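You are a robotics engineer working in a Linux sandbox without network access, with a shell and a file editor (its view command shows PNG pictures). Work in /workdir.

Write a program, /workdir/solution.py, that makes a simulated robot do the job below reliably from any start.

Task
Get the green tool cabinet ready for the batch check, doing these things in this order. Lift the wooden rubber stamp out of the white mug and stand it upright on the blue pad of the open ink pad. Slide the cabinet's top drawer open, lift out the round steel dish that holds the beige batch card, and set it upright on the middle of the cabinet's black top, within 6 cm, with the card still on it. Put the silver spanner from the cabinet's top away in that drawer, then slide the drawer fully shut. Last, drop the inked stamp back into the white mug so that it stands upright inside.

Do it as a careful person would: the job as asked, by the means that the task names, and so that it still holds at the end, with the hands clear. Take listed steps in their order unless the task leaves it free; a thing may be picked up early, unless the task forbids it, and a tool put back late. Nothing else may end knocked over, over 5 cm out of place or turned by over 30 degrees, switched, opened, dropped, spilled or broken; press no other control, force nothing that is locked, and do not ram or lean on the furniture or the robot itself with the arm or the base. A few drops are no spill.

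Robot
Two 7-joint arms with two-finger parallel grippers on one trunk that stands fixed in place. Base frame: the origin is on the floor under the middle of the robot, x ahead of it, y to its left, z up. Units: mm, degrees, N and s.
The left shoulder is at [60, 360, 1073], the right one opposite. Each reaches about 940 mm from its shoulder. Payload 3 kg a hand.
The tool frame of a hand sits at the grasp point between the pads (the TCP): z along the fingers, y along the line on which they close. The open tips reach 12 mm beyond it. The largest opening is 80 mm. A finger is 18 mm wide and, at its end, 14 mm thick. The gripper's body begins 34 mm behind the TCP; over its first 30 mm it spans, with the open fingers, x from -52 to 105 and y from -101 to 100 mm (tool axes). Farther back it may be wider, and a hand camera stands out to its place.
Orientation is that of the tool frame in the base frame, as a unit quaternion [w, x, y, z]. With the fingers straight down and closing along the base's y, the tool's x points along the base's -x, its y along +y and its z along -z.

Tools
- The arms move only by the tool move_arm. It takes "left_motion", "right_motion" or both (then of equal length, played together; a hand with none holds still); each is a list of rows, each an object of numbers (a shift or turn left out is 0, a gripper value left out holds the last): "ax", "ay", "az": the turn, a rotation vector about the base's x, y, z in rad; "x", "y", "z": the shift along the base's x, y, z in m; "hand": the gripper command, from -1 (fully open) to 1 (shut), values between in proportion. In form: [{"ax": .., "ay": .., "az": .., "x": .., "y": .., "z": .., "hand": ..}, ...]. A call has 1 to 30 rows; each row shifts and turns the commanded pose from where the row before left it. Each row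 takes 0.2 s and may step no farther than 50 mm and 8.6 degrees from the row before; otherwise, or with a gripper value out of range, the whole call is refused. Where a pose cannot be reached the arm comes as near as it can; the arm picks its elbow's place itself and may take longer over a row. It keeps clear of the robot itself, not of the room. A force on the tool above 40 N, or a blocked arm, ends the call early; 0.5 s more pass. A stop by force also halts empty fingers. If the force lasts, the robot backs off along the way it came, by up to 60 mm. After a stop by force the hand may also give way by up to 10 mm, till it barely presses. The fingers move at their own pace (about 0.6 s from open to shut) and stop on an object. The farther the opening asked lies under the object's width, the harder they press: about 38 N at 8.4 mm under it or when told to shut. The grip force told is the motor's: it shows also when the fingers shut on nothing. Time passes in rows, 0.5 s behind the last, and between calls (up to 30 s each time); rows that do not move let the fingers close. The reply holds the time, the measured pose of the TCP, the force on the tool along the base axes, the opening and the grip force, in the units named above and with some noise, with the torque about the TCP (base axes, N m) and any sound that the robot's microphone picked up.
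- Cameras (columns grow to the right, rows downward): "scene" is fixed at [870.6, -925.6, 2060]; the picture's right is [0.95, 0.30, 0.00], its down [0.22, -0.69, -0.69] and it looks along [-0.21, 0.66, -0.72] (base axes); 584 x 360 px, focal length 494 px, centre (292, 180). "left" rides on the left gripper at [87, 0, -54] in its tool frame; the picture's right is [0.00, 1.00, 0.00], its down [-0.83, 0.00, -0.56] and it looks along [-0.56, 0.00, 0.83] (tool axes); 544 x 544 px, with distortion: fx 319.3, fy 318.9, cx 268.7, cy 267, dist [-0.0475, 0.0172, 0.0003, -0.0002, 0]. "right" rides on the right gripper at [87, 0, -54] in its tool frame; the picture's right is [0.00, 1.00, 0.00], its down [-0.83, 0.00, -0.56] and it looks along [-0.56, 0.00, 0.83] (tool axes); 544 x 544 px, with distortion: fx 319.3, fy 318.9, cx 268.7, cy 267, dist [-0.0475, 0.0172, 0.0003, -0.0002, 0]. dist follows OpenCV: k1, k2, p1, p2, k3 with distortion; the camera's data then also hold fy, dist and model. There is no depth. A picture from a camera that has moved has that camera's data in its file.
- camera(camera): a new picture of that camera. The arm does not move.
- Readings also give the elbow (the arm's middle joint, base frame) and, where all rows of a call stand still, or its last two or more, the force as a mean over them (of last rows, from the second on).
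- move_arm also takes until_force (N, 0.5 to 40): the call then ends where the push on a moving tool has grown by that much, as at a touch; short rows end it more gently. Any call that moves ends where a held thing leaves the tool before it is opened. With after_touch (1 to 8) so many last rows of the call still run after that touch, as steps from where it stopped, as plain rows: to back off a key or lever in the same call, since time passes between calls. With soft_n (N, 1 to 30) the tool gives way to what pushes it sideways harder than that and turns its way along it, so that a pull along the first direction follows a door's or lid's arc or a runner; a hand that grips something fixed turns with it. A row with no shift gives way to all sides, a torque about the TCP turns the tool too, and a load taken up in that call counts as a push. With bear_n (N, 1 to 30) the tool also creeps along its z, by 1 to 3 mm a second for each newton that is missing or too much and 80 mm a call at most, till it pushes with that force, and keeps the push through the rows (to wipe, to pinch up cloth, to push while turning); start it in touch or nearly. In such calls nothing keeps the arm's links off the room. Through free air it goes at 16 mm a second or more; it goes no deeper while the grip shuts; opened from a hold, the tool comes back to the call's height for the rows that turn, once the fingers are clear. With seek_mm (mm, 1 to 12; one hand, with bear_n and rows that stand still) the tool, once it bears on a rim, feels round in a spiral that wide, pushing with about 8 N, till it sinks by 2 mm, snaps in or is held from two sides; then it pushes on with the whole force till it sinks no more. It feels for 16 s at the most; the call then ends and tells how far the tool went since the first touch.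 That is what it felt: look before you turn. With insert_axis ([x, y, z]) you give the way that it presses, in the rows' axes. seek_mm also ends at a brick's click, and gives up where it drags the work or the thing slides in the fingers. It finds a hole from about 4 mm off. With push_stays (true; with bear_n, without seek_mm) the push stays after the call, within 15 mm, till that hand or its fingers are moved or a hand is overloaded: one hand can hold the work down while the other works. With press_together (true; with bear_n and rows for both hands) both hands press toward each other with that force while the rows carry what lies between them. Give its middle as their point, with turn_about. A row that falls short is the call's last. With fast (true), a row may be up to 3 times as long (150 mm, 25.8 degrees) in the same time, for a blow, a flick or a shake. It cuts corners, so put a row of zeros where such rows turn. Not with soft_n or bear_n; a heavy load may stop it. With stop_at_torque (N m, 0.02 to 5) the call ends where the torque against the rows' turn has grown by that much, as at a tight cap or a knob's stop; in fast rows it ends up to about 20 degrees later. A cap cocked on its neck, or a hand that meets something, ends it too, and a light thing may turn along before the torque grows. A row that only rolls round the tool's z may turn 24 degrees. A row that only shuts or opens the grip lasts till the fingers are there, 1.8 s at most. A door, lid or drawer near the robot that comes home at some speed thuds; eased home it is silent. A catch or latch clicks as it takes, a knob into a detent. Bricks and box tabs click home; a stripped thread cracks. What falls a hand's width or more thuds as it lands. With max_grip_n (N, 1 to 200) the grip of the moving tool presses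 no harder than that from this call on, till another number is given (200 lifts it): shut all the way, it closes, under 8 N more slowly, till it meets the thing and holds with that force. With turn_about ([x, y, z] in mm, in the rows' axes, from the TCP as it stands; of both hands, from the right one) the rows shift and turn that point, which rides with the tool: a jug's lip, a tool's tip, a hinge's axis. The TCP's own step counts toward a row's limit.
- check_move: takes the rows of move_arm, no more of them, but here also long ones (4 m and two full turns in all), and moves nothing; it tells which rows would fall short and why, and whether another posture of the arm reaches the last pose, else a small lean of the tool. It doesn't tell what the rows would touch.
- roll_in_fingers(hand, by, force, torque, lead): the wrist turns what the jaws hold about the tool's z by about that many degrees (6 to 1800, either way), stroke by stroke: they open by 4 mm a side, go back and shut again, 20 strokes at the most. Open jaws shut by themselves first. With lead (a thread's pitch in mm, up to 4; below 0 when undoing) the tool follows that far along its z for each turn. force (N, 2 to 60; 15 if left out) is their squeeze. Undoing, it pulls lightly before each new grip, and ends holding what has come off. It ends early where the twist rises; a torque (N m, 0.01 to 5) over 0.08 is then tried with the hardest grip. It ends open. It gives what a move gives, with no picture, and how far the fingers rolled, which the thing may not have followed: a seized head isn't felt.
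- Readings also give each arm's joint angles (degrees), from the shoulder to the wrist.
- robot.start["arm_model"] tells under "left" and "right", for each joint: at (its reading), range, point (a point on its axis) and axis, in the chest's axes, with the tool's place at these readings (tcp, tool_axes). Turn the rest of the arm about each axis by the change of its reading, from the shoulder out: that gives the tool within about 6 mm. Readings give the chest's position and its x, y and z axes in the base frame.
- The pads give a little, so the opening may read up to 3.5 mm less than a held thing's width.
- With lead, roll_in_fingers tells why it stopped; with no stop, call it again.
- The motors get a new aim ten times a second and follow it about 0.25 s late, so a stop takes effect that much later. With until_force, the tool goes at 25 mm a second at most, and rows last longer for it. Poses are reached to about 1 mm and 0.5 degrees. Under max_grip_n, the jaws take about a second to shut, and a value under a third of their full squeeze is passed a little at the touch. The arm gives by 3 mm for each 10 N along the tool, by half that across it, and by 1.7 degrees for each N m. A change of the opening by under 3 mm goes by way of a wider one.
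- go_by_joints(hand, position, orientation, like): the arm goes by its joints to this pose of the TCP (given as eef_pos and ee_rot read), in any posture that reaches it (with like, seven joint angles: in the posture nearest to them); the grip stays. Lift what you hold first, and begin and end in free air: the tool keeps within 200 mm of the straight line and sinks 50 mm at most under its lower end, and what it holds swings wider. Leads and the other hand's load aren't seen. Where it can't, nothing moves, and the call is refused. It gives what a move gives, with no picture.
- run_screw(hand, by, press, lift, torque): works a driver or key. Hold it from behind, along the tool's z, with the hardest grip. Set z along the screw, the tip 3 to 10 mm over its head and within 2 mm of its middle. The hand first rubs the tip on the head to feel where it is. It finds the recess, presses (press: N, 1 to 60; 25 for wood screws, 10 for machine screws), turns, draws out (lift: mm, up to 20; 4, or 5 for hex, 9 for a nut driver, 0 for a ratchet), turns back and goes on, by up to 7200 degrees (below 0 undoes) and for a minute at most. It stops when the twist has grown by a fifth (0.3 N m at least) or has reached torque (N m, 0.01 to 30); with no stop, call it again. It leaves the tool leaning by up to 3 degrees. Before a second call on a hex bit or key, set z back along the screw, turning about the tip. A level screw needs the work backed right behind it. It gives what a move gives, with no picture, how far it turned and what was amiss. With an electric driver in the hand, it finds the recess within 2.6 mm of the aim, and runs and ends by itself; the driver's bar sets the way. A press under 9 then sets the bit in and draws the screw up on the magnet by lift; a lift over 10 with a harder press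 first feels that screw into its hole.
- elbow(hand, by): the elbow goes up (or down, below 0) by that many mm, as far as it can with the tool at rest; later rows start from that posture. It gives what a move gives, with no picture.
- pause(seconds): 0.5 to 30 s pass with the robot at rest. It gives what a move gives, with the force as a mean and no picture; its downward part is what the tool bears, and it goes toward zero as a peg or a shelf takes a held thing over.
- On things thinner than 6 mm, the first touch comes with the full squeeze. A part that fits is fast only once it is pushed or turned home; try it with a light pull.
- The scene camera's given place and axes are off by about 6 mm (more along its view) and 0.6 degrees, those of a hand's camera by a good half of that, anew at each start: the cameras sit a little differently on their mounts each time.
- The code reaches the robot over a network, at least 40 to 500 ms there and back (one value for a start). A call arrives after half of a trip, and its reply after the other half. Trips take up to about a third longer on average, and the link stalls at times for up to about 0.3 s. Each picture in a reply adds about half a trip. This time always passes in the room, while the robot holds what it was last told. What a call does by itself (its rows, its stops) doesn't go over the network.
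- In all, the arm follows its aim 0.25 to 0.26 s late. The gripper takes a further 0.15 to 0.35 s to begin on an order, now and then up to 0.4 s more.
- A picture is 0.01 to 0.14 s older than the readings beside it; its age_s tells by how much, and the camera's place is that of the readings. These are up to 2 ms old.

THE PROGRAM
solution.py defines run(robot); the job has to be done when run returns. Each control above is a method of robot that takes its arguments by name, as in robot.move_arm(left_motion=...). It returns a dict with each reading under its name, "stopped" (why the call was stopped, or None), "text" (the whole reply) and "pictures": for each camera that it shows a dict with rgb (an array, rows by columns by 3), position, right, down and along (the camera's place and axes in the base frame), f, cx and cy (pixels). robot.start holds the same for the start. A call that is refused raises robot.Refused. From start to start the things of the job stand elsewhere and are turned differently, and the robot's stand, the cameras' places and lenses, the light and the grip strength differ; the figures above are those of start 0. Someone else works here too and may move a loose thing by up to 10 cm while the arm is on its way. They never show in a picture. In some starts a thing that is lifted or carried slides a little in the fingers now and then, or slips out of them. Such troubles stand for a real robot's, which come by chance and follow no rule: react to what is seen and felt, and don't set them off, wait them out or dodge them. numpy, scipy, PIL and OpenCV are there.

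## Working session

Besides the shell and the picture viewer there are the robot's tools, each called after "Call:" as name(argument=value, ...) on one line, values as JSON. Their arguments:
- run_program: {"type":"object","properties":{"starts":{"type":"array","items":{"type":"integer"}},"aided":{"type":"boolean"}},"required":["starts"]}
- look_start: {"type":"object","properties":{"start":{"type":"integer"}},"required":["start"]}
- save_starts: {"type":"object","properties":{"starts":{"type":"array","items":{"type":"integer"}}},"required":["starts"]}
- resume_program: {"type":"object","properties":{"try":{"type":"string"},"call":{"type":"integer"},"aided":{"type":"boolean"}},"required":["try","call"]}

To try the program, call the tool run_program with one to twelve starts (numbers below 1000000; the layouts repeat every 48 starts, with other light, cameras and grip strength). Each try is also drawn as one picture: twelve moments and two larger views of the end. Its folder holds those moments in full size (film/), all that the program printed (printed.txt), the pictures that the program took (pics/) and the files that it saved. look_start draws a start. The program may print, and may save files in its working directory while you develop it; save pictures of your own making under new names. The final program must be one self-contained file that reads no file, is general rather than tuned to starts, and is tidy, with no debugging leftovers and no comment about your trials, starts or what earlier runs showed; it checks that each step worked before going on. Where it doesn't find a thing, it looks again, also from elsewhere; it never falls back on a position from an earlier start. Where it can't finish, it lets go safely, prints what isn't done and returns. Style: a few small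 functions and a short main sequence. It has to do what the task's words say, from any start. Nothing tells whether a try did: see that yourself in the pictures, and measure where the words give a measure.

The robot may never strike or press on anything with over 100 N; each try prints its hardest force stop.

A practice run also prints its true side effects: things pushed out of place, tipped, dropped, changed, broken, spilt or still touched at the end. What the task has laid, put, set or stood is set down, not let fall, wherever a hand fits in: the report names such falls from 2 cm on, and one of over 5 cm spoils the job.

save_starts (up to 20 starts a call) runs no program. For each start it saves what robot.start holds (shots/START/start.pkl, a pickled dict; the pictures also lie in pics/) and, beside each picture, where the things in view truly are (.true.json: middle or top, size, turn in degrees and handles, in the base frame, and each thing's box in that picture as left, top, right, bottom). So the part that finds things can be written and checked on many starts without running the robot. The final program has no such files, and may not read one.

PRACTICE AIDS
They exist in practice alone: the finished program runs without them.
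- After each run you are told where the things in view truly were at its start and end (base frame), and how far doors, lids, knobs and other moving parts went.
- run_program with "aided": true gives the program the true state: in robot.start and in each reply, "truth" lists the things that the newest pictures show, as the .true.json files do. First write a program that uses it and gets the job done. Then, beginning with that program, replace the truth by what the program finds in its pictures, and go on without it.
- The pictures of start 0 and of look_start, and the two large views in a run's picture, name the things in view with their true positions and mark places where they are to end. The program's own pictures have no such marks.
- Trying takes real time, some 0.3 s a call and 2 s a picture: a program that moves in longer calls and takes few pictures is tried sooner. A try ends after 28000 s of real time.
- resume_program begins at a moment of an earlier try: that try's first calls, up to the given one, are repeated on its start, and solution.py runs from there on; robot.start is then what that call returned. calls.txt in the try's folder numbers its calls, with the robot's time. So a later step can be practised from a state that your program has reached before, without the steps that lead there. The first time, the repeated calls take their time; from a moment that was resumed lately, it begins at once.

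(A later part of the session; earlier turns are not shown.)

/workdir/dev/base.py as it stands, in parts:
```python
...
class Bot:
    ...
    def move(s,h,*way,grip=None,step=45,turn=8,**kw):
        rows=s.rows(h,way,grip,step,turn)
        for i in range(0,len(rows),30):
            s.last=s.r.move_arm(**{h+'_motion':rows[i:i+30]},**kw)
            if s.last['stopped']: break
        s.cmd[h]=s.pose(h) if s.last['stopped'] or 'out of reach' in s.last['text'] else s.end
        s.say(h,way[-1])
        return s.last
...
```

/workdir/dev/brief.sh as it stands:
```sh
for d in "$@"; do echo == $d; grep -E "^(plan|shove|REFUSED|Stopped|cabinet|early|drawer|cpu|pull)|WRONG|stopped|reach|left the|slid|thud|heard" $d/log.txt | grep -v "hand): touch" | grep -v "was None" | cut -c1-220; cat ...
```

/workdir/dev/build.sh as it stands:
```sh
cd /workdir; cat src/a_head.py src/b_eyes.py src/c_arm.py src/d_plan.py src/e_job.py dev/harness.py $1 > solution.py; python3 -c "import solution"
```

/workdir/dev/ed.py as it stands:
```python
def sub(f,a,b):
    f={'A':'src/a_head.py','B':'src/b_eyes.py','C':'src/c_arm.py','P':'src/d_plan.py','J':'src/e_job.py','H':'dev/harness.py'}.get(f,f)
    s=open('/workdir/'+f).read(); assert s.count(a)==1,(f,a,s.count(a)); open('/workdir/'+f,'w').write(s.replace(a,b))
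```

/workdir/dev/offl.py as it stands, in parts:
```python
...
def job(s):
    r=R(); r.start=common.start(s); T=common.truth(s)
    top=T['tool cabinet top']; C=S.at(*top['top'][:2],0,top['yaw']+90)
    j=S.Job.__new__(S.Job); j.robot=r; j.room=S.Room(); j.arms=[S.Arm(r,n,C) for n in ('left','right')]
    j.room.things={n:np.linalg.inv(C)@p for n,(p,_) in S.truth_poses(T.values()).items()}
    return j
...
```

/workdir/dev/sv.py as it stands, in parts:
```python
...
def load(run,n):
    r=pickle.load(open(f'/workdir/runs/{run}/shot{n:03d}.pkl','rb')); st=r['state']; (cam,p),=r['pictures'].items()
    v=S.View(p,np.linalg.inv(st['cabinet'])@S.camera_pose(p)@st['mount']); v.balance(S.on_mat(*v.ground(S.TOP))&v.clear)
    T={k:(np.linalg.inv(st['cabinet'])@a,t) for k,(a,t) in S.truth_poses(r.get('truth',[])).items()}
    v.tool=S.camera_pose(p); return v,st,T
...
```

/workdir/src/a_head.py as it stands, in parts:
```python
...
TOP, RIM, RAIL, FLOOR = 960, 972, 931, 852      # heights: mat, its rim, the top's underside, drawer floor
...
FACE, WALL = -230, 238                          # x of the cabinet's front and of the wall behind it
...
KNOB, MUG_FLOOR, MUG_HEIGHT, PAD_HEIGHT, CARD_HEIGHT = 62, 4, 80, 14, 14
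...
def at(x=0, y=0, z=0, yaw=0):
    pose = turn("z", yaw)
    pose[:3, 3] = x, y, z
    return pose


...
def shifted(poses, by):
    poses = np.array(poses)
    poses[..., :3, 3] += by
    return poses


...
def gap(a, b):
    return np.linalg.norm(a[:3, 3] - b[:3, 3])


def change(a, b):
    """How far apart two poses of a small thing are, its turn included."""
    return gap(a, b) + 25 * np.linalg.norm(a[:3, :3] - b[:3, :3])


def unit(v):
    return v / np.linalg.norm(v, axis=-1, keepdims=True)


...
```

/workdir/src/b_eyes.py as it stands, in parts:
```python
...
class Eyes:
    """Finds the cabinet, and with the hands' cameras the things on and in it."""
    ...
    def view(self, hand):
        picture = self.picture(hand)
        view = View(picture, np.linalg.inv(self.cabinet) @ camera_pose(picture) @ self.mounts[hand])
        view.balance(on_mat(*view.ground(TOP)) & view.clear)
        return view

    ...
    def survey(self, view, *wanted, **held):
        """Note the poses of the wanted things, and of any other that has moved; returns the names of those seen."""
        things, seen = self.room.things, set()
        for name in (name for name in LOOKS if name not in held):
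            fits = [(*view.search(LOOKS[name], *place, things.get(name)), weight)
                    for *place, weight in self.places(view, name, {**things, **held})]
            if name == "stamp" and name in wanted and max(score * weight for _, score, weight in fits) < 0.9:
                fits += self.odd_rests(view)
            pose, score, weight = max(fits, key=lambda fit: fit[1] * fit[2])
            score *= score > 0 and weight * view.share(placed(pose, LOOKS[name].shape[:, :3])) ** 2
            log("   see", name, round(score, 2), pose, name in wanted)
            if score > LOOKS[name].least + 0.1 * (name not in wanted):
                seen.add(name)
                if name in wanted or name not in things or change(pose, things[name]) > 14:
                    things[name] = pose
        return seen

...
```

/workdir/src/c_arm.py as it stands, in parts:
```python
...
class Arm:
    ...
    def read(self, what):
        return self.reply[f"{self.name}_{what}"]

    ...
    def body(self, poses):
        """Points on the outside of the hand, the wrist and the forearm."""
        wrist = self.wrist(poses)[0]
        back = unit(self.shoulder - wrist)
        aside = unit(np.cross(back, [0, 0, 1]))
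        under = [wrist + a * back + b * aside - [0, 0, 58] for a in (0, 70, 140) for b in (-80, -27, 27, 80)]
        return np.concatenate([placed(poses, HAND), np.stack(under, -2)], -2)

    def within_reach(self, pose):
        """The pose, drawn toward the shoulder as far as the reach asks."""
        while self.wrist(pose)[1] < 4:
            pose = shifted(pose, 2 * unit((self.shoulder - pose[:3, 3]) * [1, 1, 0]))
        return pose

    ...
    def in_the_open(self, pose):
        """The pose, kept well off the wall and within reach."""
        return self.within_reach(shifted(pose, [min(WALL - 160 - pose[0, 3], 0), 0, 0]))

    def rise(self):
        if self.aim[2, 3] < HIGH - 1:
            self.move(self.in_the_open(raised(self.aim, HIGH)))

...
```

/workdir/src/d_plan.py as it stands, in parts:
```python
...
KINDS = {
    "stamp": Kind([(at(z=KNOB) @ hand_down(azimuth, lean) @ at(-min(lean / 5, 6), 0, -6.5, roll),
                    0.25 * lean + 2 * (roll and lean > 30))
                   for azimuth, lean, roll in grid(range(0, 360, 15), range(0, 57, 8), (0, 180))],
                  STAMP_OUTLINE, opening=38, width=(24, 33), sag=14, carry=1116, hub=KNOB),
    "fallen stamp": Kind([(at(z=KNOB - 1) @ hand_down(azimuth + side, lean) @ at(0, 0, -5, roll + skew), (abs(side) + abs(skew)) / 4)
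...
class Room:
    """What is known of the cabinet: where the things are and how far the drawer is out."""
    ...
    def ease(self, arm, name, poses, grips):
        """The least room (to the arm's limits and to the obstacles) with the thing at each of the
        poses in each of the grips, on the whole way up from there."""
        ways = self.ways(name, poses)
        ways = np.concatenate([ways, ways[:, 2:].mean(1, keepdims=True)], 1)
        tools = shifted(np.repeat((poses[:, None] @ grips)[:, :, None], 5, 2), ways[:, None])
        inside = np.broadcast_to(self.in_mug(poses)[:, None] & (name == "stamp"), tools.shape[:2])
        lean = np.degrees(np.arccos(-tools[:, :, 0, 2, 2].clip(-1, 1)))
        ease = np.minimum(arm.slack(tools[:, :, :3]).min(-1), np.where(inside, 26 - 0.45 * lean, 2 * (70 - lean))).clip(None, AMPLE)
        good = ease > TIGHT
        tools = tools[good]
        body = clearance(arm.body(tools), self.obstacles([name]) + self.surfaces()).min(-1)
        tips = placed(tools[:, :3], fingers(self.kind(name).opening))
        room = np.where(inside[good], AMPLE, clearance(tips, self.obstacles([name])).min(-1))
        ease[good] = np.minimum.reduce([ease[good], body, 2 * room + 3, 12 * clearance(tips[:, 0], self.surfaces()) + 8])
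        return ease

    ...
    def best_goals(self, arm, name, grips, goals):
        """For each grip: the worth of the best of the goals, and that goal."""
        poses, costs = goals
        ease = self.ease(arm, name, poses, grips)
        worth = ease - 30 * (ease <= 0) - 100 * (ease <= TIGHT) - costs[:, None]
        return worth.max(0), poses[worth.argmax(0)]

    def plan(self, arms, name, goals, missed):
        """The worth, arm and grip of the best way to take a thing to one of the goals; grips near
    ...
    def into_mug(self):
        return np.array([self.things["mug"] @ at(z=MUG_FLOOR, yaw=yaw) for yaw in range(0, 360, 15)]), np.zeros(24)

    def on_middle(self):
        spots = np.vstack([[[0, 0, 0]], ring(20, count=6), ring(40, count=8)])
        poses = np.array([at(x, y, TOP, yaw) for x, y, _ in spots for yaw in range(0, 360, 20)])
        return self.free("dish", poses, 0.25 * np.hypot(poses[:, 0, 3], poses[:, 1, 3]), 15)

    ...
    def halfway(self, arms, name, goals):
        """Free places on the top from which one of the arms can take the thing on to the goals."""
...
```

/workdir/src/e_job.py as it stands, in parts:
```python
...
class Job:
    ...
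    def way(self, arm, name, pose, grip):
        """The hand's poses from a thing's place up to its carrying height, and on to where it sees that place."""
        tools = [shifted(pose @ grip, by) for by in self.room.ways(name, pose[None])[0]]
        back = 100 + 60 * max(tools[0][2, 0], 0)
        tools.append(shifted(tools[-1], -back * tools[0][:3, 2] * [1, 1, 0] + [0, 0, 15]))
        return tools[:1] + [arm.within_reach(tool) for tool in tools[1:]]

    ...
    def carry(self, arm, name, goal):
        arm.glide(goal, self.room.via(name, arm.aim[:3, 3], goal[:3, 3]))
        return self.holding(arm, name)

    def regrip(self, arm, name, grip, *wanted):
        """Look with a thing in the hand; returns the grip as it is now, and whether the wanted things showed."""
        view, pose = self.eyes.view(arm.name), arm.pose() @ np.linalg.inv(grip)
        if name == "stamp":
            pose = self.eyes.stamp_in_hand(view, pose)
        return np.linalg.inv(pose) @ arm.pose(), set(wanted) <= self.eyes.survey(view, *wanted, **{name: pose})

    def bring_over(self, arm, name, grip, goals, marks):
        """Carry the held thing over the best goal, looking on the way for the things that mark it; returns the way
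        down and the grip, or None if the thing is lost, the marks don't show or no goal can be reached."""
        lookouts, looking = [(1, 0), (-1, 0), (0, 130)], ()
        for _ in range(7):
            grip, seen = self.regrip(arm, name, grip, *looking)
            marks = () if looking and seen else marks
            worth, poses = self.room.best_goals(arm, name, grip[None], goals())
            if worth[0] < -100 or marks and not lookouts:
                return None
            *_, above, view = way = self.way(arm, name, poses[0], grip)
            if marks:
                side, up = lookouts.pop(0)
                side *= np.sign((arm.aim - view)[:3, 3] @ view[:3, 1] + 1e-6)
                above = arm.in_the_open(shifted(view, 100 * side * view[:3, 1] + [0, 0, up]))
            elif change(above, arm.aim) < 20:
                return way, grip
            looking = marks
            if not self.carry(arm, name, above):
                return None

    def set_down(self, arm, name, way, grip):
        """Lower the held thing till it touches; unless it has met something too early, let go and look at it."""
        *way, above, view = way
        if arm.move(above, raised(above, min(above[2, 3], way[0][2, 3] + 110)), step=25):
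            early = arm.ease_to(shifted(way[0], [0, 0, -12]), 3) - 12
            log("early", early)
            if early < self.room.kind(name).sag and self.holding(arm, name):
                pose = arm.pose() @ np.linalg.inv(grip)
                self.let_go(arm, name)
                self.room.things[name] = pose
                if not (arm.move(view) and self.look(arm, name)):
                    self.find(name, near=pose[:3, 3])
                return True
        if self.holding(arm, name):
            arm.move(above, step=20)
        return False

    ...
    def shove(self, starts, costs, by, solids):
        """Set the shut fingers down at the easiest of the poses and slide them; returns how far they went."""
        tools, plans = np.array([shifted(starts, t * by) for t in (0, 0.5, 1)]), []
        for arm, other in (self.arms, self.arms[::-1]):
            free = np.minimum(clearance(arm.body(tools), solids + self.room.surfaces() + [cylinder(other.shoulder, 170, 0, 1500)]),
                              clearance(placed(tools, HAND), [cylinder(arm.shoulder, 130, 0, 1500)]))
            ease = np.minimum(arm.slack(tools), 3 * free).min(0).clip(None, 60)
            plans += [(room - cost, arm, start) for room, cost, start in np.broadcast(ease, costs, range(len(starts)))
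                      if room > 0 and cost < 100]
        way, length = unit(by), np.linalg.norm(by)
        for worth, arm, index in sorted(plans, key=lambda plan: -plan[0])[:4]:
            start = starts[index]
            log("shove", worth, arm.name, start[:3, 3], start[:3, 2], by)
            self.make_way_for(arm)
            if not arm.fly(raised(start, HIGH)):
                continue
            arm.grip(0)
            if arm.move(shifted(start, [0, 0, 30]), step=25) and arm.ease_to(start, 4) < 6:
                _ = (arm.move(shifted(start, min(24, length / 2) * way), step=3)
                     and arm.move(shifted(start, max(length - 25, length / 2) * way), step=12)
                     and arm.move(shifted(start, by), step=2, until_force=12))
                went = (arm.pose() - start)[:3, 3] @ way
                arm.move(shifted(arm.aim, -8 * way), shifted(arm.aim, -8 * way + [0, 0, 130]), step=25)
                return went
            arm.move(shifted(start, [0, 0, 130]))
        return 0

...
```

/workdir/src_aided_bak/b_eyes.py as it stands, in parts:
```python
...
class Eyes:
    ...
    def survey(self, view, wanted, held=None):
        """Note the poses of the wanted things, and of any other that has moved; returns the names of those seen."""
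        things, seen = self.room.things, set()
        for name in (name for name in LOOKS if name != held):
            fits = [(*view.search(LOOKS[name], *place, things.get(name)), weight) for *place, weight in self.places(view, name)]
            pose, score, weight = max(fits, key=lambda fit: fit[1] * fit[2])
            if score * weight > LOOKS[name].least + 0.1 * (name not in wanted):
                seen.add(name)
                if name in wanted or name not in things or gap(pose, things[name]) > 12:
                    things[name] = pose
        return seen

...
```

```bash
cd /workdir && python3 - <<'E'
import sys; sys.path.insert(0,'dev')
from ed import sub
sub('P','''        poses in each of the grips, on the whole way up from there."""
        ways = self.ways(name, poses)
''','''        poses in each of the grips, on the whole way up from there."""
        if len(poses) > 1 and len(poses) * len(grips) > 2000:
            return np.vstack([self.ease(arm, name, half, grips) for half in np.array_split(poses, 2)])
        ways = self.ways(name, poses)
''')
sub('P','''        return np.array([self.things["mug"] @ at(z=MUG_FLOOR, yaw=yaw) for yaw in range(0, 360, 15)]), np.zeros(24)''',
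'''        return np.array([at(*self.things["mug"][:2, 3], TOP + MUG_FLOOR, yaw) for yaw in range(0, 360, 15)]), np.zeros(24)''')
sub('B','''name not in things or change(pose, things[name]) > 14:''','''name not in things or gap(pose, things[name]) > 12:''')
sub('C','''    def rise(self):''','''    def off_the_wall(self, pose):
        """The pose, moved as far as it takes to keep the wrist off the wall and within reach."""
        return self.within_reach(shifted(pose, [min(WALL - 30 - self.body(pose)[:, 0].max(), 0), 0, 0]))

    def rise(self):''')
sub('J','''        tools.append(shifted(tools[-1], -back * tools[0][:3, 2] * [1, 1, 0] + [0, 0, 15]))
        return tools[:1] + [arm.within_reach(tool) for tool in tools[1:]]''',
'''        view = shifted(tools[-1], -back * tools[0][:3, 2] * [1, 1, 0] + [0, 0, 15])
        return [tools[0], *map(arm.within_reach, tools[1:]), arm.off_the_wall(view)]''')
s=open('src/e_job.py').read()
a=s.index('        lookouts, looking ='); b=s.index('    def set_down')
s=s[:a]+'''        heights, looking = [0, 70, 140], ()
        for left in range(6, -1, -1):
            grip, seen = self.regrip(arm, name, grip, *looking)
            looking = marks = () if looking and seen else marks
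            worth, poses = self.room.best_goals(arm, name, grip[None], goals())
            if worth[0] < -100 or marks and not heights:
                return None
            *_, above, view = way = self.way(arm, name, poses[0], grip)
            if marks:
                aside = 100 * view[:3, 1] * np.sign((arm.aim / 2 - view)[:2, 3] @ view[:2, 1] + 1e-6)
                above = arm.off_the_wall(arm.in_the_open(shifted(view, aside + [0, 0, heights.pop(0)])))
            elif change(above, arm.aim) < 20 or not left:
                return way, grip
            if not self.carry(arm, name, above):
                return None

'''+s[b:]
open('src/e_job.py','w').write(s)
sub('J','''                _ = (arm.move(shifted(start, min(24, length / 2) * way), step=3)
                     and arm.move(shifted(start, max(length - 25, length / 2) * way), step=12)
                     and arm.move(shifted(start, by), step=2, until_force=12))
''','''                if arm.move(shifted(start, by - 25 * way), step=5, until_force=15):
                    arm.move(shifted(start, by), step=2, until_force=12)
''')
sub('J','''        way, length = unit(by), np.linalg.norm(by)
''','''        way = unit(by)
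''')
E
sh dev/build.sh; cat > /tmp/t.py <<'E'
import sys,time,resource; sys.path.insert(0,'/workdir/dev')
from offl import *
j=job(10); room=j.room; room.drawer=223; room.things['dish']=S.at(-369,162,852,-101); room.things['stamp']=room.things['pad'].copy()
t=time.time(); g=room.on_middle(); p=room.plan(j.arms,'dish',g,[]); print(p[0],p[1].name,time.time()-t)
for a in j.arms: print(a.name, room.ease(a,'dish',room.things['dish'][None],S.KINDS['dish'].grips).max())
t=time.time(); st=room.halfway(j.arms,'dish',g); p=room.plan(j.arms,'dish',st,[]); print(p[0],p[1].name,time.time()-t)
print(resource.getrusage(0).ru_maxrss/1e3, {k:len(v.grips) for k,v in S.KINDS.items()})
E
python3 /tmp/t.py
```

```text
3.3716299057006847 left 0.08091187477111816
left 7.284657001495361
right 20.284393310546875
3.3716299057006847 left 11.421630382537842
146.156 {'stamp': 384, 'fallen stamp': 504, 'dish': 336, 'spanner': 90}
```

Call:
run_program(starts=[10,1,2,3,5,6,7,8,9,12,13,14], aided=true)

```text
start 10: the program ran to its end; ended at 322 s after 127 calls; force stops 0; side effects: none; picture: runs/018_start10/film.png
truly, at the start (base frame, mm): rubber stamp middle [717.0, 414.0, 1003.0], turned 45.0 degrees; ink pad top [433.0, 681.0, 974.0], turned -144.0 degrees; top tool cabinet drawer middle [579.0, 509.0, 872.0], slid to 0.0 (shut 0.0, open 375.0); tool cabinet top top [649.0, 578.0, 960.0], turned -45.0 degrees; spanner middle [529.0, 438.0, 964.0], turned 134.0 degrees; enamel mug middle [728.0, 425.0, 1000.0], turned 45.0 degrees; ink pad middle [454.0, 652.0, 968.0], turned -144.0 degrees
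truly, at the end (base frame, mm): rubber stamp middle [485.0, 625.0, 984.0], turned -142.0 degrees; ink pad top [434.0, 679.0, 974.0], turned -144.0 degrees; top tool cabinet drawer middle [579.0, 509.0, 872.0], slid to -0.0 (shut 0.0, open 375.0); steel parts dish middle [649.0, 580.0, 977.0], turned 128.0 degrees; tool cabinet top top [649.0, 578.0, 960.0], turned -45.0 degrees; enamel mug middle [728.0, 425.0, 1000.0], turned 45.0 degrees; ink pad middle [455.0, 650.0, 968.0], turned -144.0 degrees; batch card middle [649.0, 580.0, 974.0], turned 128.0 degrees; green sole unit middle [458.0, -670.0, 921.0], turned 135.0 degrees
truly, parts that move: top tool cabinet drawer slides from 0 (shut) to 375 (open) mm: 0 at the start, 0 to 223.2 on the way, -0 at the end; second tool cabinet drawer slides from 0 (shut) to 375 (open) mm: 0 at the start, 0 to 0 on the way, 0 at the end; third tool cabinet drawer slides from 0 (shut) to 375 (open) mm: 0 at the start, 0 to 0 on the way, 0 at the end; fourth tool cabinet drawer slides from 0 (shut) to 375 (open) mm: 0 at the start, 0 to 0 on the way, 0 at the end
Stopped: I can't get the stamp to its place. Not done: put the stamp back in the mug

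start 1: the program did not end by itself; ended at 137 s after 66 calls; force stops 0; side effects: none; picture: runs/018_start1/film.png
truly, at the start (base frame, mm): rubber stamp middle [790.0, -300.0, 1003.0], turned 0.0 degrees; ink pad top [916.0, 38.0, 974.0], turned -76.0 degrees; top tool cabinet drawer middle [719.0, -100.0, 872.0], slid to 0.0 (shut 0.0, open 375.0); tool cabinet top top [818.0, -100.0, 960.0], turned -90.0 degrees; spanner middle [723.0, 41.0, 964.0], turned -11.0 degrees; enamel mug middle [805.0, -300.0, 1000.0], turned 0.0 degrees
truly, at the end (base frame, mm): rubber stamp middle [916.0, 36.0, 1013.0], turned 104.0 degrees; ink pad top [916.0, 38.0, 974.0], turned -76.0 degrees; top tool cabinet drawer middle [353.0, -100.0, 872.0], slid to 366.2 (shut 0.0, open 375.0); steel parts dish middle [527.0, 49.0, 870.0], turned 81.0 degrees; tool cabinet top top [818.0, -100.0, 960.0], turned -90.0 degrees; spanner middle [723.0, 41.0, 964.0], turned -11.0 degrees; top tool cabinet drawer inside top [443.0, -100.0, 852.0], turned -90.0 degrees; enamel mug middle [805.0, -300.0, 1000.0], turned 0.0 degrees
truly, parts that move: top tool cabinet drawer slides from 0 (shut) to 375 (open) mm: 0 at the start, 0 to 366.2 on the way, 366.2 at the end; second tool cabinet drawer slides from 0 (shut) to 375 (open) mm: 0 at the start, 0 to 0 on the way, 0 at the end; third tool cabinet drawer slides from 0 (shut) to 375 (open) mm: 0 at the start, 0 to 0 on the way, 0 at the end; fourth tool cabinet drawer slides from 0 (shut) to 375 (open) mm: 0 at the start, 0 to 0 on the way, 0 at the end

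start 2: the program ran to its end; ended at 468 s after 202 calls; force stops 1, the hardest at 40 N; side effects: none; picture: runs/018_start2/film.png
truly, at the start (base frame, mm): rubber stamp middle [761.0, -200.0, 1003.0], turned 0.0 degrees; ink pad top [918.0, 220.0, 974.0], turned 60.0 degrees; top tool cabinet drawer middle [769.0, 0.0, 872.0], slid to 0.0 (shut 0.0, open 375.0); tool cabinet top top [868.0, 0.0, 960.0], turned -90.0 degrees; spanner middle [711.0, 13.0, 964.0], turned 127.0 degrees; enamel mug middle [776.0, -200.0, 1000.0], turned 0.0 degrees
truly, at the end (base frame, mm): rubber stamp middle [765.0, -195.0, 1003.0], turned 0.0 degrees; ink pad top [918.0, 220.0, 974.0], turned 60.0 degrees; top tool cabinet drawer middle [769.0, 0.0, 872.0], slid to -0.0 (shut 0.0, open 375.0); steel parts dish middle [873.0, 0.0, 977.0], turned 24.0 degrees; tool cabinet top top [868.0, 0.0, 960.0], turned -90.0 degrees; enamel mug middle [778.0, -196.0, 1000.0], turned 2.0 degrees; rubber mallet middle [420.0, -778.0, 929.0], turned 85.0 degrees
truly, parts that move: top tool cabinet drawer slides from 0 (shut) to 375 (open) mm: 0 at the start, 0 to 364.4 on the way, -0 at the end; second tool cabinet drawer slides from 0 (shut) to 375 (open) mm: 0 at the start, 0 to 0 on the way, 0 at the end; third tool cabinet drawer slides from 0 (shut) to 375 (open) mm: 0 at the start, 0 to 0 on the way, 0 at the end; fourth tool cabinet drawer slides from 0 (shut) to 375 (open) mm: 0 at the start, 0 to 0 on the way, 0 at the end

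start 3: the program ran to its end; ended at 293 s after 121 calls; force stops 0; side effects: none; picture: runs/018_start3/film.png
truly, at the start (base frame, mm): rubber stamp middle [808.0, -300.0, 1003.0], turned 0.0 degrees; ink pad top [717.0, 37.0, 974.0], turned 66.0 degrees; top tool cabinet drawer middle [719.0, -100.0, 872.0], slid to 0.0 (shut 0.0, open 375.0); tool cabinet top top [818.0, -100.0, 960.0], turned -90.0 degrees; spanner middle [723.0, -145.0, 964.0], turned 83.0 degrees; enamel mug middle [823.0, -300.0, 1000.0], turned 0.0 degrees; ink pad middle [684.0, 52.0, 968.0], turned 66.0 degrees
truly, at the end (base frame, mm): rubber stamp middle [806.0, -302.0, 1003.0], turned 30.0 degrees; ink pad top [717.0, 37.0, 974.0], turned 66.0 degrees; top tool cabinet drawer middle [719.0, -100.0, 872.0], slid to -0.0 (shut 0.0, open 375.0); steel parts dish middle [816.0, -103.0, 977.0], turned -119.0 degrees; tool cabinet top top [818.0, -100.0, 960.0], turned -90.0 degrees; spanner middle [781.0, -104.0, 856.0], turned 91.0 degrees; enamel mug middle [822.0, -300.0, 1000.0], turned 0.0 degrees
truly, parts that move: top tool cabinet drawer slides from 0 (shut) to 375 (open) mm: 0 at the start, 0 to 364.6 on the way, -0 at the end; second tool cabinet drawer slides from 0 (shut) to 375 (open) mm: 0 at the start, 0 to 0 on the way, 0 at the end; third tool cabinet drawer slides from 0 (shut) to 375 (open) mm: 0 at the start, 0 to 0 on the way, 0 at the end; fourth tool cabinet drawer slides from 0 (shut) to 375 (open) mm: 0 at the start, 0 to 0 on the way, 0 at the end

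start 5: the program ran to its end; ended at 403 s after 170 calls; force stops 0; side effects: none; picture: runs/018_start5/film.png
truly, at the start (base frame, mm): rubber stamp middle [786.0, -200.0, 1003.0], turned 0.0 degrees; ink pad top [811.0, 241.0, 974.0], turned -180.0 degrees; top tool cabinet drawer middle [719.0, 0.0, 872.0], slid to 0.0 (shut 0.0, open 375.0); tool cabinet top top [818.0, 0.0, 960.0], turned -90.0 degrees; spanner middle [656.0, -120.0, 964.0], turned -101.0 degrees; enamel mug middle [801.0, -200.0, 1000.0], turned 0.0 degrees; ink pad middle [811.0, 205.0, 968.0], turned -180.0 degrees
truly, at the end (base frame, mm): rubber stamp middle [785.0, -204.0, 1003.0], turned 0.0 degrees; ink pad top [812.0, 241.0, 974.0], turned -180.0 degrees; top tool cabinet drawer middle [719.0, 0.0, 872.0], slid to -0.0 (shut 0.0, open 375.0); steel parts dish middle [818.0, 1.0, 977.0], turned 179.0 degrees; tool cabinet top top [818.0, 0.0, 960.0], turned -90.0 degrees; enamel mug middle [800.0, -203.0, 1000.0], turned 1.0 degrees
truly, parts that move: top tool cabinet drawer slides from 0 (shut) to 375 (open) mm: 0 at the start, 0 to 363 on the way, -0 at the end; second tool cabinet drawer slides from 0 (shut) to 375 (open) mm: 0 at the start, 0 to 0 on the way, 0 at the end; third tool cabinet drawer slides from 0 (shut) to 375 (open) mm: 0 at the start, 0 to 0 on the way, 0 at the end; fourth tool cabinet drawer slides from 0 (shut) to 375 (open) mm: 0 at the start, 0 to 0 on the way, 0 at the end

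start 6: the program ran to its end; ended at 516 s after 214 calls; force stops 0; side effects: none; picture: runs/018_start6/film.png
truly, at the start (base frame, mm): rubber stamp middle [800.0, -250.0, 1003.0], turned 0.0 degrees; ink pad top [726.0, 115.0, 974.0], turned -111.0 degrees; top tool cabinet drawer middle [719.0, -50.0, 872.0], slid to 0.0 (shut 0.0, open 375.0); tool cabinet top top [818.0, -50.0, 960.0], turned -90.0 degrees; spanner middle [642.0, -77.0, 964.0], turned -110.0 degrees; enamel mug middle [815.0, -250.0, 1000.0], turned 0.0 degrees; ink pad middle [760.0, 102.0, 968.0], turned -111.0 degrees
truly, at the end (base frame, mm): rubber stamp middle [800.0, -251.0, 1003.0], turned -152.0 degrees; ink pad top [726.0, 114.0, 974.0], turned -111.0 degrees; top tool cabinet drawer middle [719.0, -50.0, 872.0], slid to -0.0 (shut 0.0, open 375.0); steel parts dish middle [818.0, -48.0, 977.0], turned -160.0 degrees; tool cabinet top top [818.0, -50.0, 960.0], turned -90.0 degrees; spanner middle [777.0, -47.0, 856.0], turned 1.0 degrees; enamel mug middle [814.0, -252.0, 1000.0], turned 0.0 degrees
truly, parts that move: top tool cabinet drawer slides from 0 (shut) to 375 (open) mm: 0 at the start, 0 to 362.7 on the way, -0 at the end; second tool cabinet drawer slides from 0 (shut) to 375 (open) mm: 0 at the start, 0 to 0 on the way, 0 at the end; third tool cabinet drawer slides from 0 (shut) to 375 (open) mm: 0 at the start, 0 to 0 on the way, 0 at the end; fourth tool cabinet drawer slides from 0 (shut) to 375 (open) mm: 0 at the start, 0 to 0 on the way, 0 at the end

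start 7: the program ran to its end; ended at 378 s after 166 calls; force stops 0; side effects: none; picture: runs/018_start7/film.png
truly, at the start (base frame, mm): rubber stamp middle [850.0, -68.0, 1003.0], turned 0.0 degrees; ink pad top [880.0, 235.0, 974.0], turned -24.0 degrees; top tool cabinet drawer middle [819.0, 50.0, 872.0], slid to 0.0 (shut 0.0, open 375.0); tool cabinet top top [918.0, 50.0, 960.0], turned -90.0 degrees; spanner middle [748.0, 164.0, 964.0], turned 78.0 degrees; enamel mug middle [865.0, -68.0, 1000.0], turned 0.0 degrees
truly, at the end (base frame, mm): rubber stamp middle [852.0, -71.0, 1003.0], turned -60.0 degrees; ink pad top [880.0, 235.0, 974.0], turned -24.0 degrees; top tool cabinet drawer middle [819.0, 50.0, 872.0], slid to -0.0 (shut 0.0, open 375.0); steel parts dish middle [918.0, 51.0, 977.0], turned 6.0 degrees; tool cabinet top top [918.0, 50.0, 960.0], turned -90.0 degrees; enamel mug middle [866.0, -70.0, 1000.0], turned 1.0 degrees; rubber mallet middle [470.0, -728.0, 929.0], turned 85.0 degrees
truly, parts that move: top tool cabinet drawer slides from 0 (shut) to 375 (open) mm: 0 at the start, 0 to 363.2 on the way, -0 at the end; second tool cabinet drawer slides from 0 (shut) to 375 (open) mm: 0 at the start, 0 to 0 on the way, 0 at the end; third tool cabinet drawer slides from 0 (shut) to 375 (open) mm: 0 at the start, 0 to 0 on the way, 0 at the end; fourth tool cabinet drawer slides from 0 (shut) to 375 (open) mm: 0 at the start, 0 to 0 on the way, 0 at the end

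start 8: the program ran to its end; ended at 367 s after 151 calls; force stops 0; side effects: none; picture: runs/018_start8/film.png
truly, at the start (base frame, mm): rubber stamp middle [750.0, -278.0, 1003.0], turned 0.0 degrees; ink pad top [716.0, 117.0, 974.0], turned 90.0 degrees; top tool cabinet drawer middle [719.0, -50.0, 872.0], slid to 0.0 (shut 0.0, open 375.0); tool cabinet top top [818.0, -50.0, 960.0], turned -90.0 degrees; spanner middle [625.0, -89.0, 964.0], turned 87.0 degrees; enamel mug middle [765.0, -278.0, 1000.0], turned 0.0 degrees; ink pad middle [680.0, 117.0, 968.0], turned 90.0 degrees
truly, at the end (base frame, mm): rubber stamp middle [750.0, -274.0, 1003.0], turned -150.0 degrees; top tool cabinet drawer middle [719.0, -50.0, 872.0], slid to -0.0 (shut 0.0, open 375.0); steel parts dish middle [814.0, -51.0, 977.0], turned -20.0 degrees; tool cabinet top top [818.0, -50.0, 960.0], turned -90.0 degrees; spanner middle [780.0, -52.0, 856.0], turned 31.0 degrees; enamel mug middle [767.0, -277.0, 1000.0], turned 0.0 degrees
truly, parts that move: top tool cabinet drawer slides from 0 (shut) to 375 (open) mm: 0 at the start, 0 to 367.5 on the way, -0 at the end; second tool cabinet drawer slides from 0 (shut) to 375 (open) mm: 0 at the start, 0 to 0 on the way, 0 at the end; third tool cabinet drawer slides from 0 (shut) to 375 (open) mm: 0 at the start, 0 to 0 on the way, 0 at the end; fourth tool cabinet drawer slides from 0 (shut) to 375 (open) mm: 0 at the start, 0 to 0 on the way, 0 at the end

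start 9: the program ran to its end; ended at 194 s after 107 calls; force stops 0; side effects: none; picture: runs/018_start9/film.png
truly, at the start (base frame, mm): rubber stamp middle [850.0, -192.0, 1003.0], turned 0.0 degrees; ink pad top [831.0, 191.0, 974.0], turned 88.0 degrees; top tool cabinet drawer middle [819.0, 50.0, 872.0], slid to 0.0 (shut 0.0, open 375.0); tool cabinet top top [918.0, 50.0, 960.0], turned -90.0 degrees; spanner middle [738.0, -10.0, 964.0], turned 70.0 degrees; enamel mug middle [865.0, -192.0, 1000.0], turned 0.0 degrees; ink pad middle [795.0, 192.0, 968.0], turned 88.0 degrees
truly, at the end (base frame, mm): rubber stamp middle [850.0, -192.0, 1003.0], turned 0.0 degrees; ink pad top [831.0, 191.0, 974.0], turned 88.0 degrees; top tool cabinet drawer middle [819.0, 50.0, 872.0], slid to 0.0 (shut 0.0, open 375.0); tool cabinet top top [918.0, 50.0, 960.0], turned -90.0 degrees; spanner middle [738.0, -10.0, 964.0], turned 70.0 degrees; enamel mug middle [865.0, -192.0, 1000.0], turned 0.0 degrees; rubber mallet middle [470.0, -728.0, 929.0], turned 85.0 degrees
truly, parts that move: top tool cabinet drawer slides from 0 (shut) to 375 (open) mm: 0 at the start, 0 to 0 on the way, 0 at the end; second tool cabinet drawer slides from 0 (shut) to 375 (open) mm: 0 at the start, 0 to 0 on the way, 0 at the end
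Stopped: I can't get the stamp to its place. Not done: stand the stamp on the ink pad; open the top drawer; set the dish on the middle of the top; put the spanner in the drawer; shut the drawer; put the stamp back in the mug

start 12: the program ran to its end; ended at 552 s after 198 calls; force stops 0; side effects: none; picture: runs/018_start12/film.png
truly, at the start (base frame, mm): rubber stamp middle [800.0, -164.0, 1003.0], turned 0.0 degrees; ink pad top [854.0, 156.0, 974.0], turned 93.0 degrees; top tool cabinet drawer middle [769.0, 0.0, 872.0], slid to 0.0 (shut 0.0, open 375.0); tool cabinet top top [868.0, 0.0, 960.0], turned -90.0 degrees; spanner middle [673.0, -42.0, 964.0], turned -82.0 degrees; enamel mug middle [815.0, -164.0, 1000.0], turned 0.0 degrees
truly, at the end (base frame, mm): rubber stamp middle [800.0, -164.0, 1003.0], turned 0.0 degrees; ink pad top [854.0, 156.0, 974.0], turned 93.0 degrees; top tool cabinet drawer middle [769.0, 0.0, 872.0], slid to -0.0 (shut 0.0, open 375.0); steel parts dish middle [870.0, 2.0, 977.0], turned -104.0 degrees; tool cabinet top top [868.0, 0.0, 960.0], turned -90.0 degrees; enamel mug middle [815.0, -164.0, 1000.0], turned 0.0 degrees; rubber mallet middle [420.0, -778.0, 929.0], turned 85.0 degrees
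truly, parts that move: top tool cabinet drawer slides from 0 (shut) to 375 (open) mm: 0 at the start, 0 to 364.1 on the way, -0 at the end; second tool cabinet drawer slides from 0 (shut) to 375 (open) mm: 0 at the start, 0 to 0 on the way, 0 at the end; third tool cabinet drawer slides from 0 (shut) to 375 (open) mm: 0 at the start, 0 to 0 on the way, 0 at the end; fourth tool cabinet drawer slides from 0 (shut) to 375 (open) mm: 0 at the start, 0 to 0 on the way, 0 at the end

start 13: the program ran to its end; ended at 404 s after 166 calls; force stops 0; side effects: none; picture: runs/018_start13/film.png
truly, at the start (base frame, mm): rubber stamp middle [850.0, -191.0, 1003.0], turned 0.0 degrees; ink pad top [862.0, 254.0, 974.0], turned -25.0 degrees; top tool cabinet drawer middle [819.0, 50.0, 872.0], slid to 0.0 (shut 0.0, open 375.0); tool cabinet top top [918.0, 50.0, 960.0], turned -90.0 degrees; spanner middle [790.0, 46.0, 964.0], turned -63.0 degrees; enamel mug middle [865.0, -191.0, 1000.0], turned 0.0 degrees
truly, at the end (base frame, mm): rubber stamp middle [850.0, -187.0, 1003.0], turned 2.0 degrees; ink pad top [863.0, 254.0, 974.0], turned -25.0 degrees; top tool cabinet drawer middle [819.0, 50.0, 872.0], slid to -0.0 (shut 0.0, open 375.0); steel parts dish middle [916.0, 54.0, 977.0], turned -155.0 degrees; tool cabinet top top [918.0, 50.0, 960.0], turned -90.0 degrees; enamel mug middle [865.0, -191.0, 1000.0], turned 0.0 degrees; rubber mallet middle [470.0, -728.0, 929.0], turned 85.0 degrees
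truly, parts that move: top tool cabinet drawer slides from 0 (shut) to 375 (open) mm: 0 at the start, 0 to 366.1 on the way, -0 at the end; second tool cabinet drawer slides from 0 (shut) to 375 (open) mm: 0 at the start, 0 to 0 on the way, 0 at the end; third tool cabinet drawer slides from 0 (shut) to 375 (open) mm: 0 at the start, 0 to 0 on the way, 0 at the end; fourth tool cabinet drawer slides from 0 (shut) to 375 (open) mm: 0 at the start, 0 to 0 on the way, 0 at the end

start 14: the program ran to its end; ended at 429 s after 180 calls; force stops 0; side effects: none; picture: runs/018_start14/film.png
truly, at the start (base frame, mm): rubber stamp middle [750.0, -199.0, 1003.0], turned 0.0 degrees; ink pad top [889.0, 229.0, 974.0], turned -178.0 degrees; top tool cabinet drawer middle [719.0, -50.0, 872.0], slid to 0.0 (shut 0.0, open 375.0); tool cabinet top top [818.0, -50.0, 960.0], turned -90.0 degrees; spanner middle [635.0, -58.0, 964.0], turned 99.0 degrees; enamel mug middle [765.0, -199.0, 1000.0], turned 0.0 degrees
truly, at the end (base frame, mm): rubber stamp middle [749.0, -198.0, 1003.0], turned -1.0 degrees; ink pad top [889.0, 229.0, 974.0], turned -178.0 degrees; top tool cabinet drawer middle [719.0, -50.0, 872.0], slid to -0.0 (shut 0.0, open 375.0); steel parts dish middle [819.0, -54.0, 977.0], turned 40.0 degrees; enamel mug middle [765.0, -199.0, 1000.0], turned 0.0 degrees
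truly, parts that move: top tool cabinet drawer slides from 0 (shut) to 375 (open) mm: 0 at the start, 0 to 361.3 on the way, -0 at the end; second tool cabinet drawer slides from 0 (shut) to 375 (open) mm: 0 at the start, 0 to 0 on the way, 0 at the end; third tool cabinet drawer slides from 0 (shut) to 375 (open) mm: 0 at the start, 0 to 0 on the way, 0 at the end; fourth tool cabinet drawer slides from 0 (shut) to 375 (open) mm: 0 at the start, 0 to 0 on the way, 0 at the end
```

```bash
cd /workdir; tail -6 runs/018_start1/log.txt | cut -c1-250; for s in 10 9 2; do sh dev/brief.sh runs/018_start$s | grep -v "see pad\|see mug\|see span" | cut -c1-200 | head -50; done
```

```text
#62 127.4 L move 7  [-557.5   -2.  1044.5] F [1 0 0] w 0.0 q [  48   -6   19  130    2   56 -115]
drawer 365.6534591013599
#63 128.9 L move 4  [-559.    -1.2 1222.3] F [0 1 0] w 0.0 q [  47  -11   18  108    3   82 -116]
#64 132.4 L go_b 0  [-324.7  663.3 1349.5] F [ 0 -1  0] w 0.0 q [-22  -9  -3  87   0 102   0]
#65 136.8 R go_b 0  [-642.5    0.5 1369.5] F [0 0 1] w 38.7 q [ 67 -40   0 110  -2 108  67]
#66 camera right
== runs/018_start10
cabinet [650.  575.9] 44.82 rough [653.  569.2]
plan stamp 30.8 left True
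early -0.042479560429320884
pull left -200 0
drawer 172.95833563188063
shove 56.0 right [-359.  -80.  914.] [ 0.  0. -1.] [-65.8   0.    0. ]
drawer 222.11641378430198
plan dish 1.5 left True
#59 138.4 L move 24  [  -4.5   57.  1101. ] F [ 0  0 -2] w 5.0 q [  46  -11  -75  135  -39    6 -132] the left upper arm leant on something, up to 15 N stopped in row 24 (left hand): the arm was block
early 7.046108958307503
plan spanner 17.8 left True
#77 181.4 L move 8  [-181.7  -36.5 1054.1] F [ 0 -1  0] w 0.0 q [ -6  -8  -2 131   0  58 -54] stopped in row 8 (left hand): the held thing left the tool; the commanded pose is now the measured one
plan spanner 17.9 left True
early 1.3176334726094439
shove 52.0 right [-514.1 -160.   921.3] [ 0.4  0.  -0.9] [247.1   0.    0. ]
drawer -1.8491194462838507
plan stamp 30.8 left True
   see stamp! 0.70 [-74 188 976] y-10 t89 err [  4.5  -1.  -17.2] WRONG true [-79 189 993] y174 t103 tilt 102
plan stamp -inf None False
cpu 39.719283712
Stopped: I can't get the stamp to its place. Not done: put the stamp back in the mug
== runs/018_start9
cabinet [916.9  50.7] 0.18 rough [920.7  48.5]
plan stamp -187.5 right True
plan relay stamp 16.0 right
plan stamp -187.5 right True
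plan relay stamp 16.0 right
plan stamp -195.8 right True
plan relay stamp 16.0 right
plan stamp -187.5 right True
plan relay stamp 16.0 right
plan stamp -195.8 right True
plan relay stamp 16.0 right
plan stamp -187.5 right True
plan relay stamp 16.0 right
plan stamp -195.8 right True
plan relay stamp 16.0 right
plan stamp -187.5 right True
plan relay stamp 16.0 right
plan stamp -195.8 right True
plan relay stamp 16.0 right
plan stamp -187.5 right True
plan relay stamp 16.0 right
plan stamp -195.8 right True
plan relay stamp 16.0 right
plan stamp -187.5 right True
plan relay stamp 16.0 right
plan stamp -195.8 right True
plan relay stamp 16.0 right
plan stamp -187.5 right True
plan relay stamp 16.0 right
plan stamp -195.8 right True
plan relay stamp 16.0 right
plan stamp -187.5 right True
plan relay stamp 16.0 right
plan stamp -195.8 right True
plan relay stamp 16.0 right
plan stamp -187.5 right True
plan relay stamp 16.0 right
plan stamp -195.8 right True
plan relay stamp 16.0 right
plan stamp -187.5 right True
plan relay stamp 16.0 right
cpu 47.38266564
Stopped: I can't get the stamp to its place. Not done: stand the stamp on the ink pad; open the top drawer; set the dish on the middle of the top; put the spanner in the drawer; shut the drawer; put t
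== runs/018_start2
cabinet [869.9   0. ] 0.05 rough [864.9  -8.5]
plan stamp -2.0 left True
plan relay stamp 14.9 right
plan stamp -3.5 left True
plan relay stamp 14.9 right
plan stamp -0.9 left True
plan relay stamp 14.9 right
plan stamp -3.5 left True
plan relay stamp 14.9 right
plan stamp -2.1 left True
plan relay stamp 14.9 right
plan stamp -0.9 left True
plan relay stamp 14.9 right
plan stamp -1.2 left True
plan relay stamp 14.9 right
plan stamp -1.6 left True
plan relay stamp 14.9 right
early 0.3472029429890071
plan stamp 20.8 left True
early 2.407574579368296
pull left 0 0
drawer 171.39992335433283
shove 53.92863845825195 left [-357.4  -40.   914. ] [ 0.  0. -1.] [-208.6    0.     0. ]
drawer 366.6781115959823
plan dish 10.4 left True
early 5.30403887106208
plan spanner 30.8 left True
#141 332.8 L move 22 3 [-403.1    0.9  864.6] F [-1 -1  1] w 12.3 q [  26   19   15  129   -9   34 -132] stopped in row 22 (left hand): the force on the tool passed its limit at 40 N (the readings are
early -0.3652972257150999
shove 56.0 left [-658.7  -80.   921.3] [ 0.4  0.  -0.9] [391.7   0.    0. ]
#153 366.9 L move 14 15 [-287.3  -80.6  920. ] F [ 0 -1  0] w 0.0 q [  52   28  -11  109  -19   29 -122] heard: click
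drawer 1.9139881962641994
   see stamp! 0.91 [ 57 218 974] y54 err [5.3 1.5 0. ] WRONG true [ 51 217 974] y60 tilt 0
plan stamp -2.7 left True
plan relay stamp 20.8 left
early 1.340951725904521
plan stamp 30.8 right True
early 1.715732830938327
cpu 69.16958513700001
```

```bash
cd /workdir && sed -n '1,/^#17 /p' runs/018_start9/log.txt | cut -c1-250; echo; sed -n '/^#5 /,/^#12 /p' runs/018_start2/log.txt | cut -c1-250;  sed -n '/^#138 /,/^#143 /p' runs/018_start2/log.txt | cut -c1-450; cat > /tmp/t.py <<'E'
import sys,time,resource; sys.path.insert(0,'/workdir/dev')
from sv import *
v,st,T=load('018_start1',66)
e=S.Eyes.__new__(S.Eyes); e.room=S.Room(); e.room.things=dict(st['things']); e.room.drawer=st['drawer']
S.log=lambda *a:print(a[:3],time.time()-t,resource.getrusage(0).ru_maxrss/1e3)
t=time.time(); resource.setrlimit(resource.RLIMIT_AS,(3<<30,3<<30)); print(e.survey(v,'dish'))
E
python3 /tmp/t.py 2>&1 | tail; dmesg 2>/dev/null | tail -3
```

```text
#1 3.4 R go_b 0  [-424.  -609.9 1350.2] F [-1  0  0] w 80.1 q [-25  -9   0  87   0 102   0]
#2 5.0 L go_b 0  [-331.7   37.5 1369.8] F [ 0 -1  0] w 80.2 q [35  5 -7 72 -5 90 22]
#3 camera left
cabinet [916.9  50.7] 0.18 rough [920.7  48.5]
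#4 6.2 L go_b 0  [-329.2   36.  1370.4] F [0 0 1] w 80.2 q [35  5 -6 71 -5 91 22]
#5 camera left
   see mug! 0.44 [ -68 -240  960] y-1 err [ 0.6  2.7 -0. ]
   see pad! 0.86 [-88 142 974] y88 err [-2.5  1.5 -0. ]
   see spanner! 0.85 [-179  -59  960] y69 err [ 0.4  1.1 -0. ]
   see stamp! 0.88 [ -69 -240  964] y-72 err [-1.4  2.9  0. ]
plan stamp -187.5 right True
plan relay stamp 16.0 right
#6 11.0 L go_b 0  [-420.9  513.3 1349.6] F [ 0  0 -1] w 80.2 q [-24  -9  -1  87   0 102   0]
#7 13.6 R move 1  [-423.3 -612.3 1349.6] F [0 0 0] w 38.8 q [-26  -9   0  87   0 102   0]
#8 16.0 R go_b 0  [-103.1 -221.3 1220.2] F [ 1 -1  0] w 38.8 q [ 29  38 -21  50  -4  76  43]
#9 17.2 R move 2  [-104.1 -221.5 1140. ] F [ 0 -1  0] w 38.8 q [ 32  34 -21  68  -6  62  46]
#10 camera right
   see mug 0.55 [ -67 -243  960] y0 err [ 1.2 -0.2 -0. ]
   see stamp! 1.05 [ -67 -243  964] y14 err [ 0.8 -0.9 -0. ]
plan stamp -187.5 right True
plan relay stamp 16.0 right
#11 20.1 R move 1  [-103.9 -221.4 1139.4] F [0 0 0] w 38.8 q [ 32  34 -21  68  -6  62  46]
#12 21.2 R move 2  [-104.4 -221.5 1220.1] F [0 1 0] w 38.8 q [ 29  37 -20  50  -4  76  43]
#13 23.2 R go_b 0  [-104.6 -253.4 1219.8] F [ 0 -1  0] w 38.8 q [ 21  27 -14  68   9  62  -7]
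#14 24.4 R move 2  [-105.7 -253.  1139.5] F [ 0  0 -1] w 38.8 q [ 22  26 -13  81   9  50  -8]
#15 camera right
   see mug 0.51 [ -67 -243  960] y-74 err [ 0.7 -0.2 -0. ]
   see stamp! 1.14 [ -66 -242  964] y-27 err [ 1.7  0.6 -0. ]
plan stamp -195.8 right True
plan relay stamp 16.0 right
#16 27.4 R move 1  [-105.8 -253.2 1139.6] F [ 1 -2  0] w 38.8 q [ 22  26 -13  81   9  50  -8]
#17 28.5 R move 2  [-104.9 -253.7 1221.5] F [1 0 1] w 38.8 q [ 20  27 -13  67   9  62  -7]

#5 camera right
   see mug! 0.54 [-106 -201  960] y0 err [ 3.6 -1.4  0. ]
   see pad! 0.83 [ 50 220 974] y59 err [ 2.1 -0.   0. ]
   see spanner! 0.84 [-156   13  960] y127 err [ 3.2 -0.2 -0. ]
   see stamp! 0.96 [-106 -201  964] y18 err [ 2.7 -1.3  0. ]
plan stamp -2.0 left True
plan relay stamp 14.9 right
#6 13.1 R move 1  [-313.2  -34.8 1370. ] F [1 0 0] w 38.4 q [29  6  7 69 -7 93 28]
#7 15.0 R go_b 0  [-143.3 -213.8 1220.2] F [0 0 0] w 38.4 q [ 26   8 -15  94   7  55 -10]
#8 16.0 R move 2  [-144.8 -212.3 1139.4] F [0 0 1] w 38.4 q [ 26  10 -14 104   8  43 -12]
#9 camera right
   see mug 0.53 [-108 -201  960] y0 err [ 1.7 -0.6  0. ]
   see pad 0.37 [ 50 222 974] y59 err [2.2 2.5 0. ]
   see stamp! 1.13 [-107 -199  964] y-22 err [1.9 0.4 0. ]
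plan stamp -3.5 left True
plan relay stamp 14.9 right
#10 19.5 R move 1  [-144.8 -212.2 1139.3] F [-1  0  0] w 38.4 q [ 26  10 -14 104   8  43 -11]
#11 20.5 R move 2  [-143.1 -214.3 1220.8] F [1 0 0] w 38.4 q [ 25   8 -14  94   6  54 -10]
#12 22.7 R go_b 0  [-143.  -184.6 1219.5] F [0 0 0] w 38.4 q [ 23  13  -5  86 -16  63  46]
#138 324.6 L move 18  [-404.1    1.6 1082.5] F [ 0  0 -1] w 12.3 q [  24   -2   17  119    1   63 -139]
#139 camera left
#140 327.1 L move 6  [-404.     0.6  975.6] F [1 0 0] w 12.3 q [  25    6   17  126   -2   48 -137]
#141 332.8 L move 22 3 [-403.1    0.9  864.6] F [-1 -1  1] w 12.3 q [  26   19   15  129   -9   34 -132] stopped in row 22 (left hand): the force on the tool passed its limit at 40 N (the readings are from after the stop); the commanded pose is now the measured one
early -0.3652972257150999
#142 334.5 L move 1  [-403.1    1.   864.6] F [1 0 0] w 26.4 q [  26   19   15  129   -9   34 -132]
#143 337.3 L move 10  [-403.1    2.  1098.9] F [ 1  0 -1] w 26.4 q [  23   -2   19  117    1   65 -139]
('   see', 'dish', np.float64(0.65)) 0.15985465049743652 143.048
('   see', 'mug', 0) 0.16837382316589355 143.048
('   see', 'pad', 0) 0.17616724967956543 143.048
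('   see', 'spanner', 0) 0.20522308349609375 147.584
('   see', 'stamp', 0) 0.2560579776763916 147.584
{'dish'}
```

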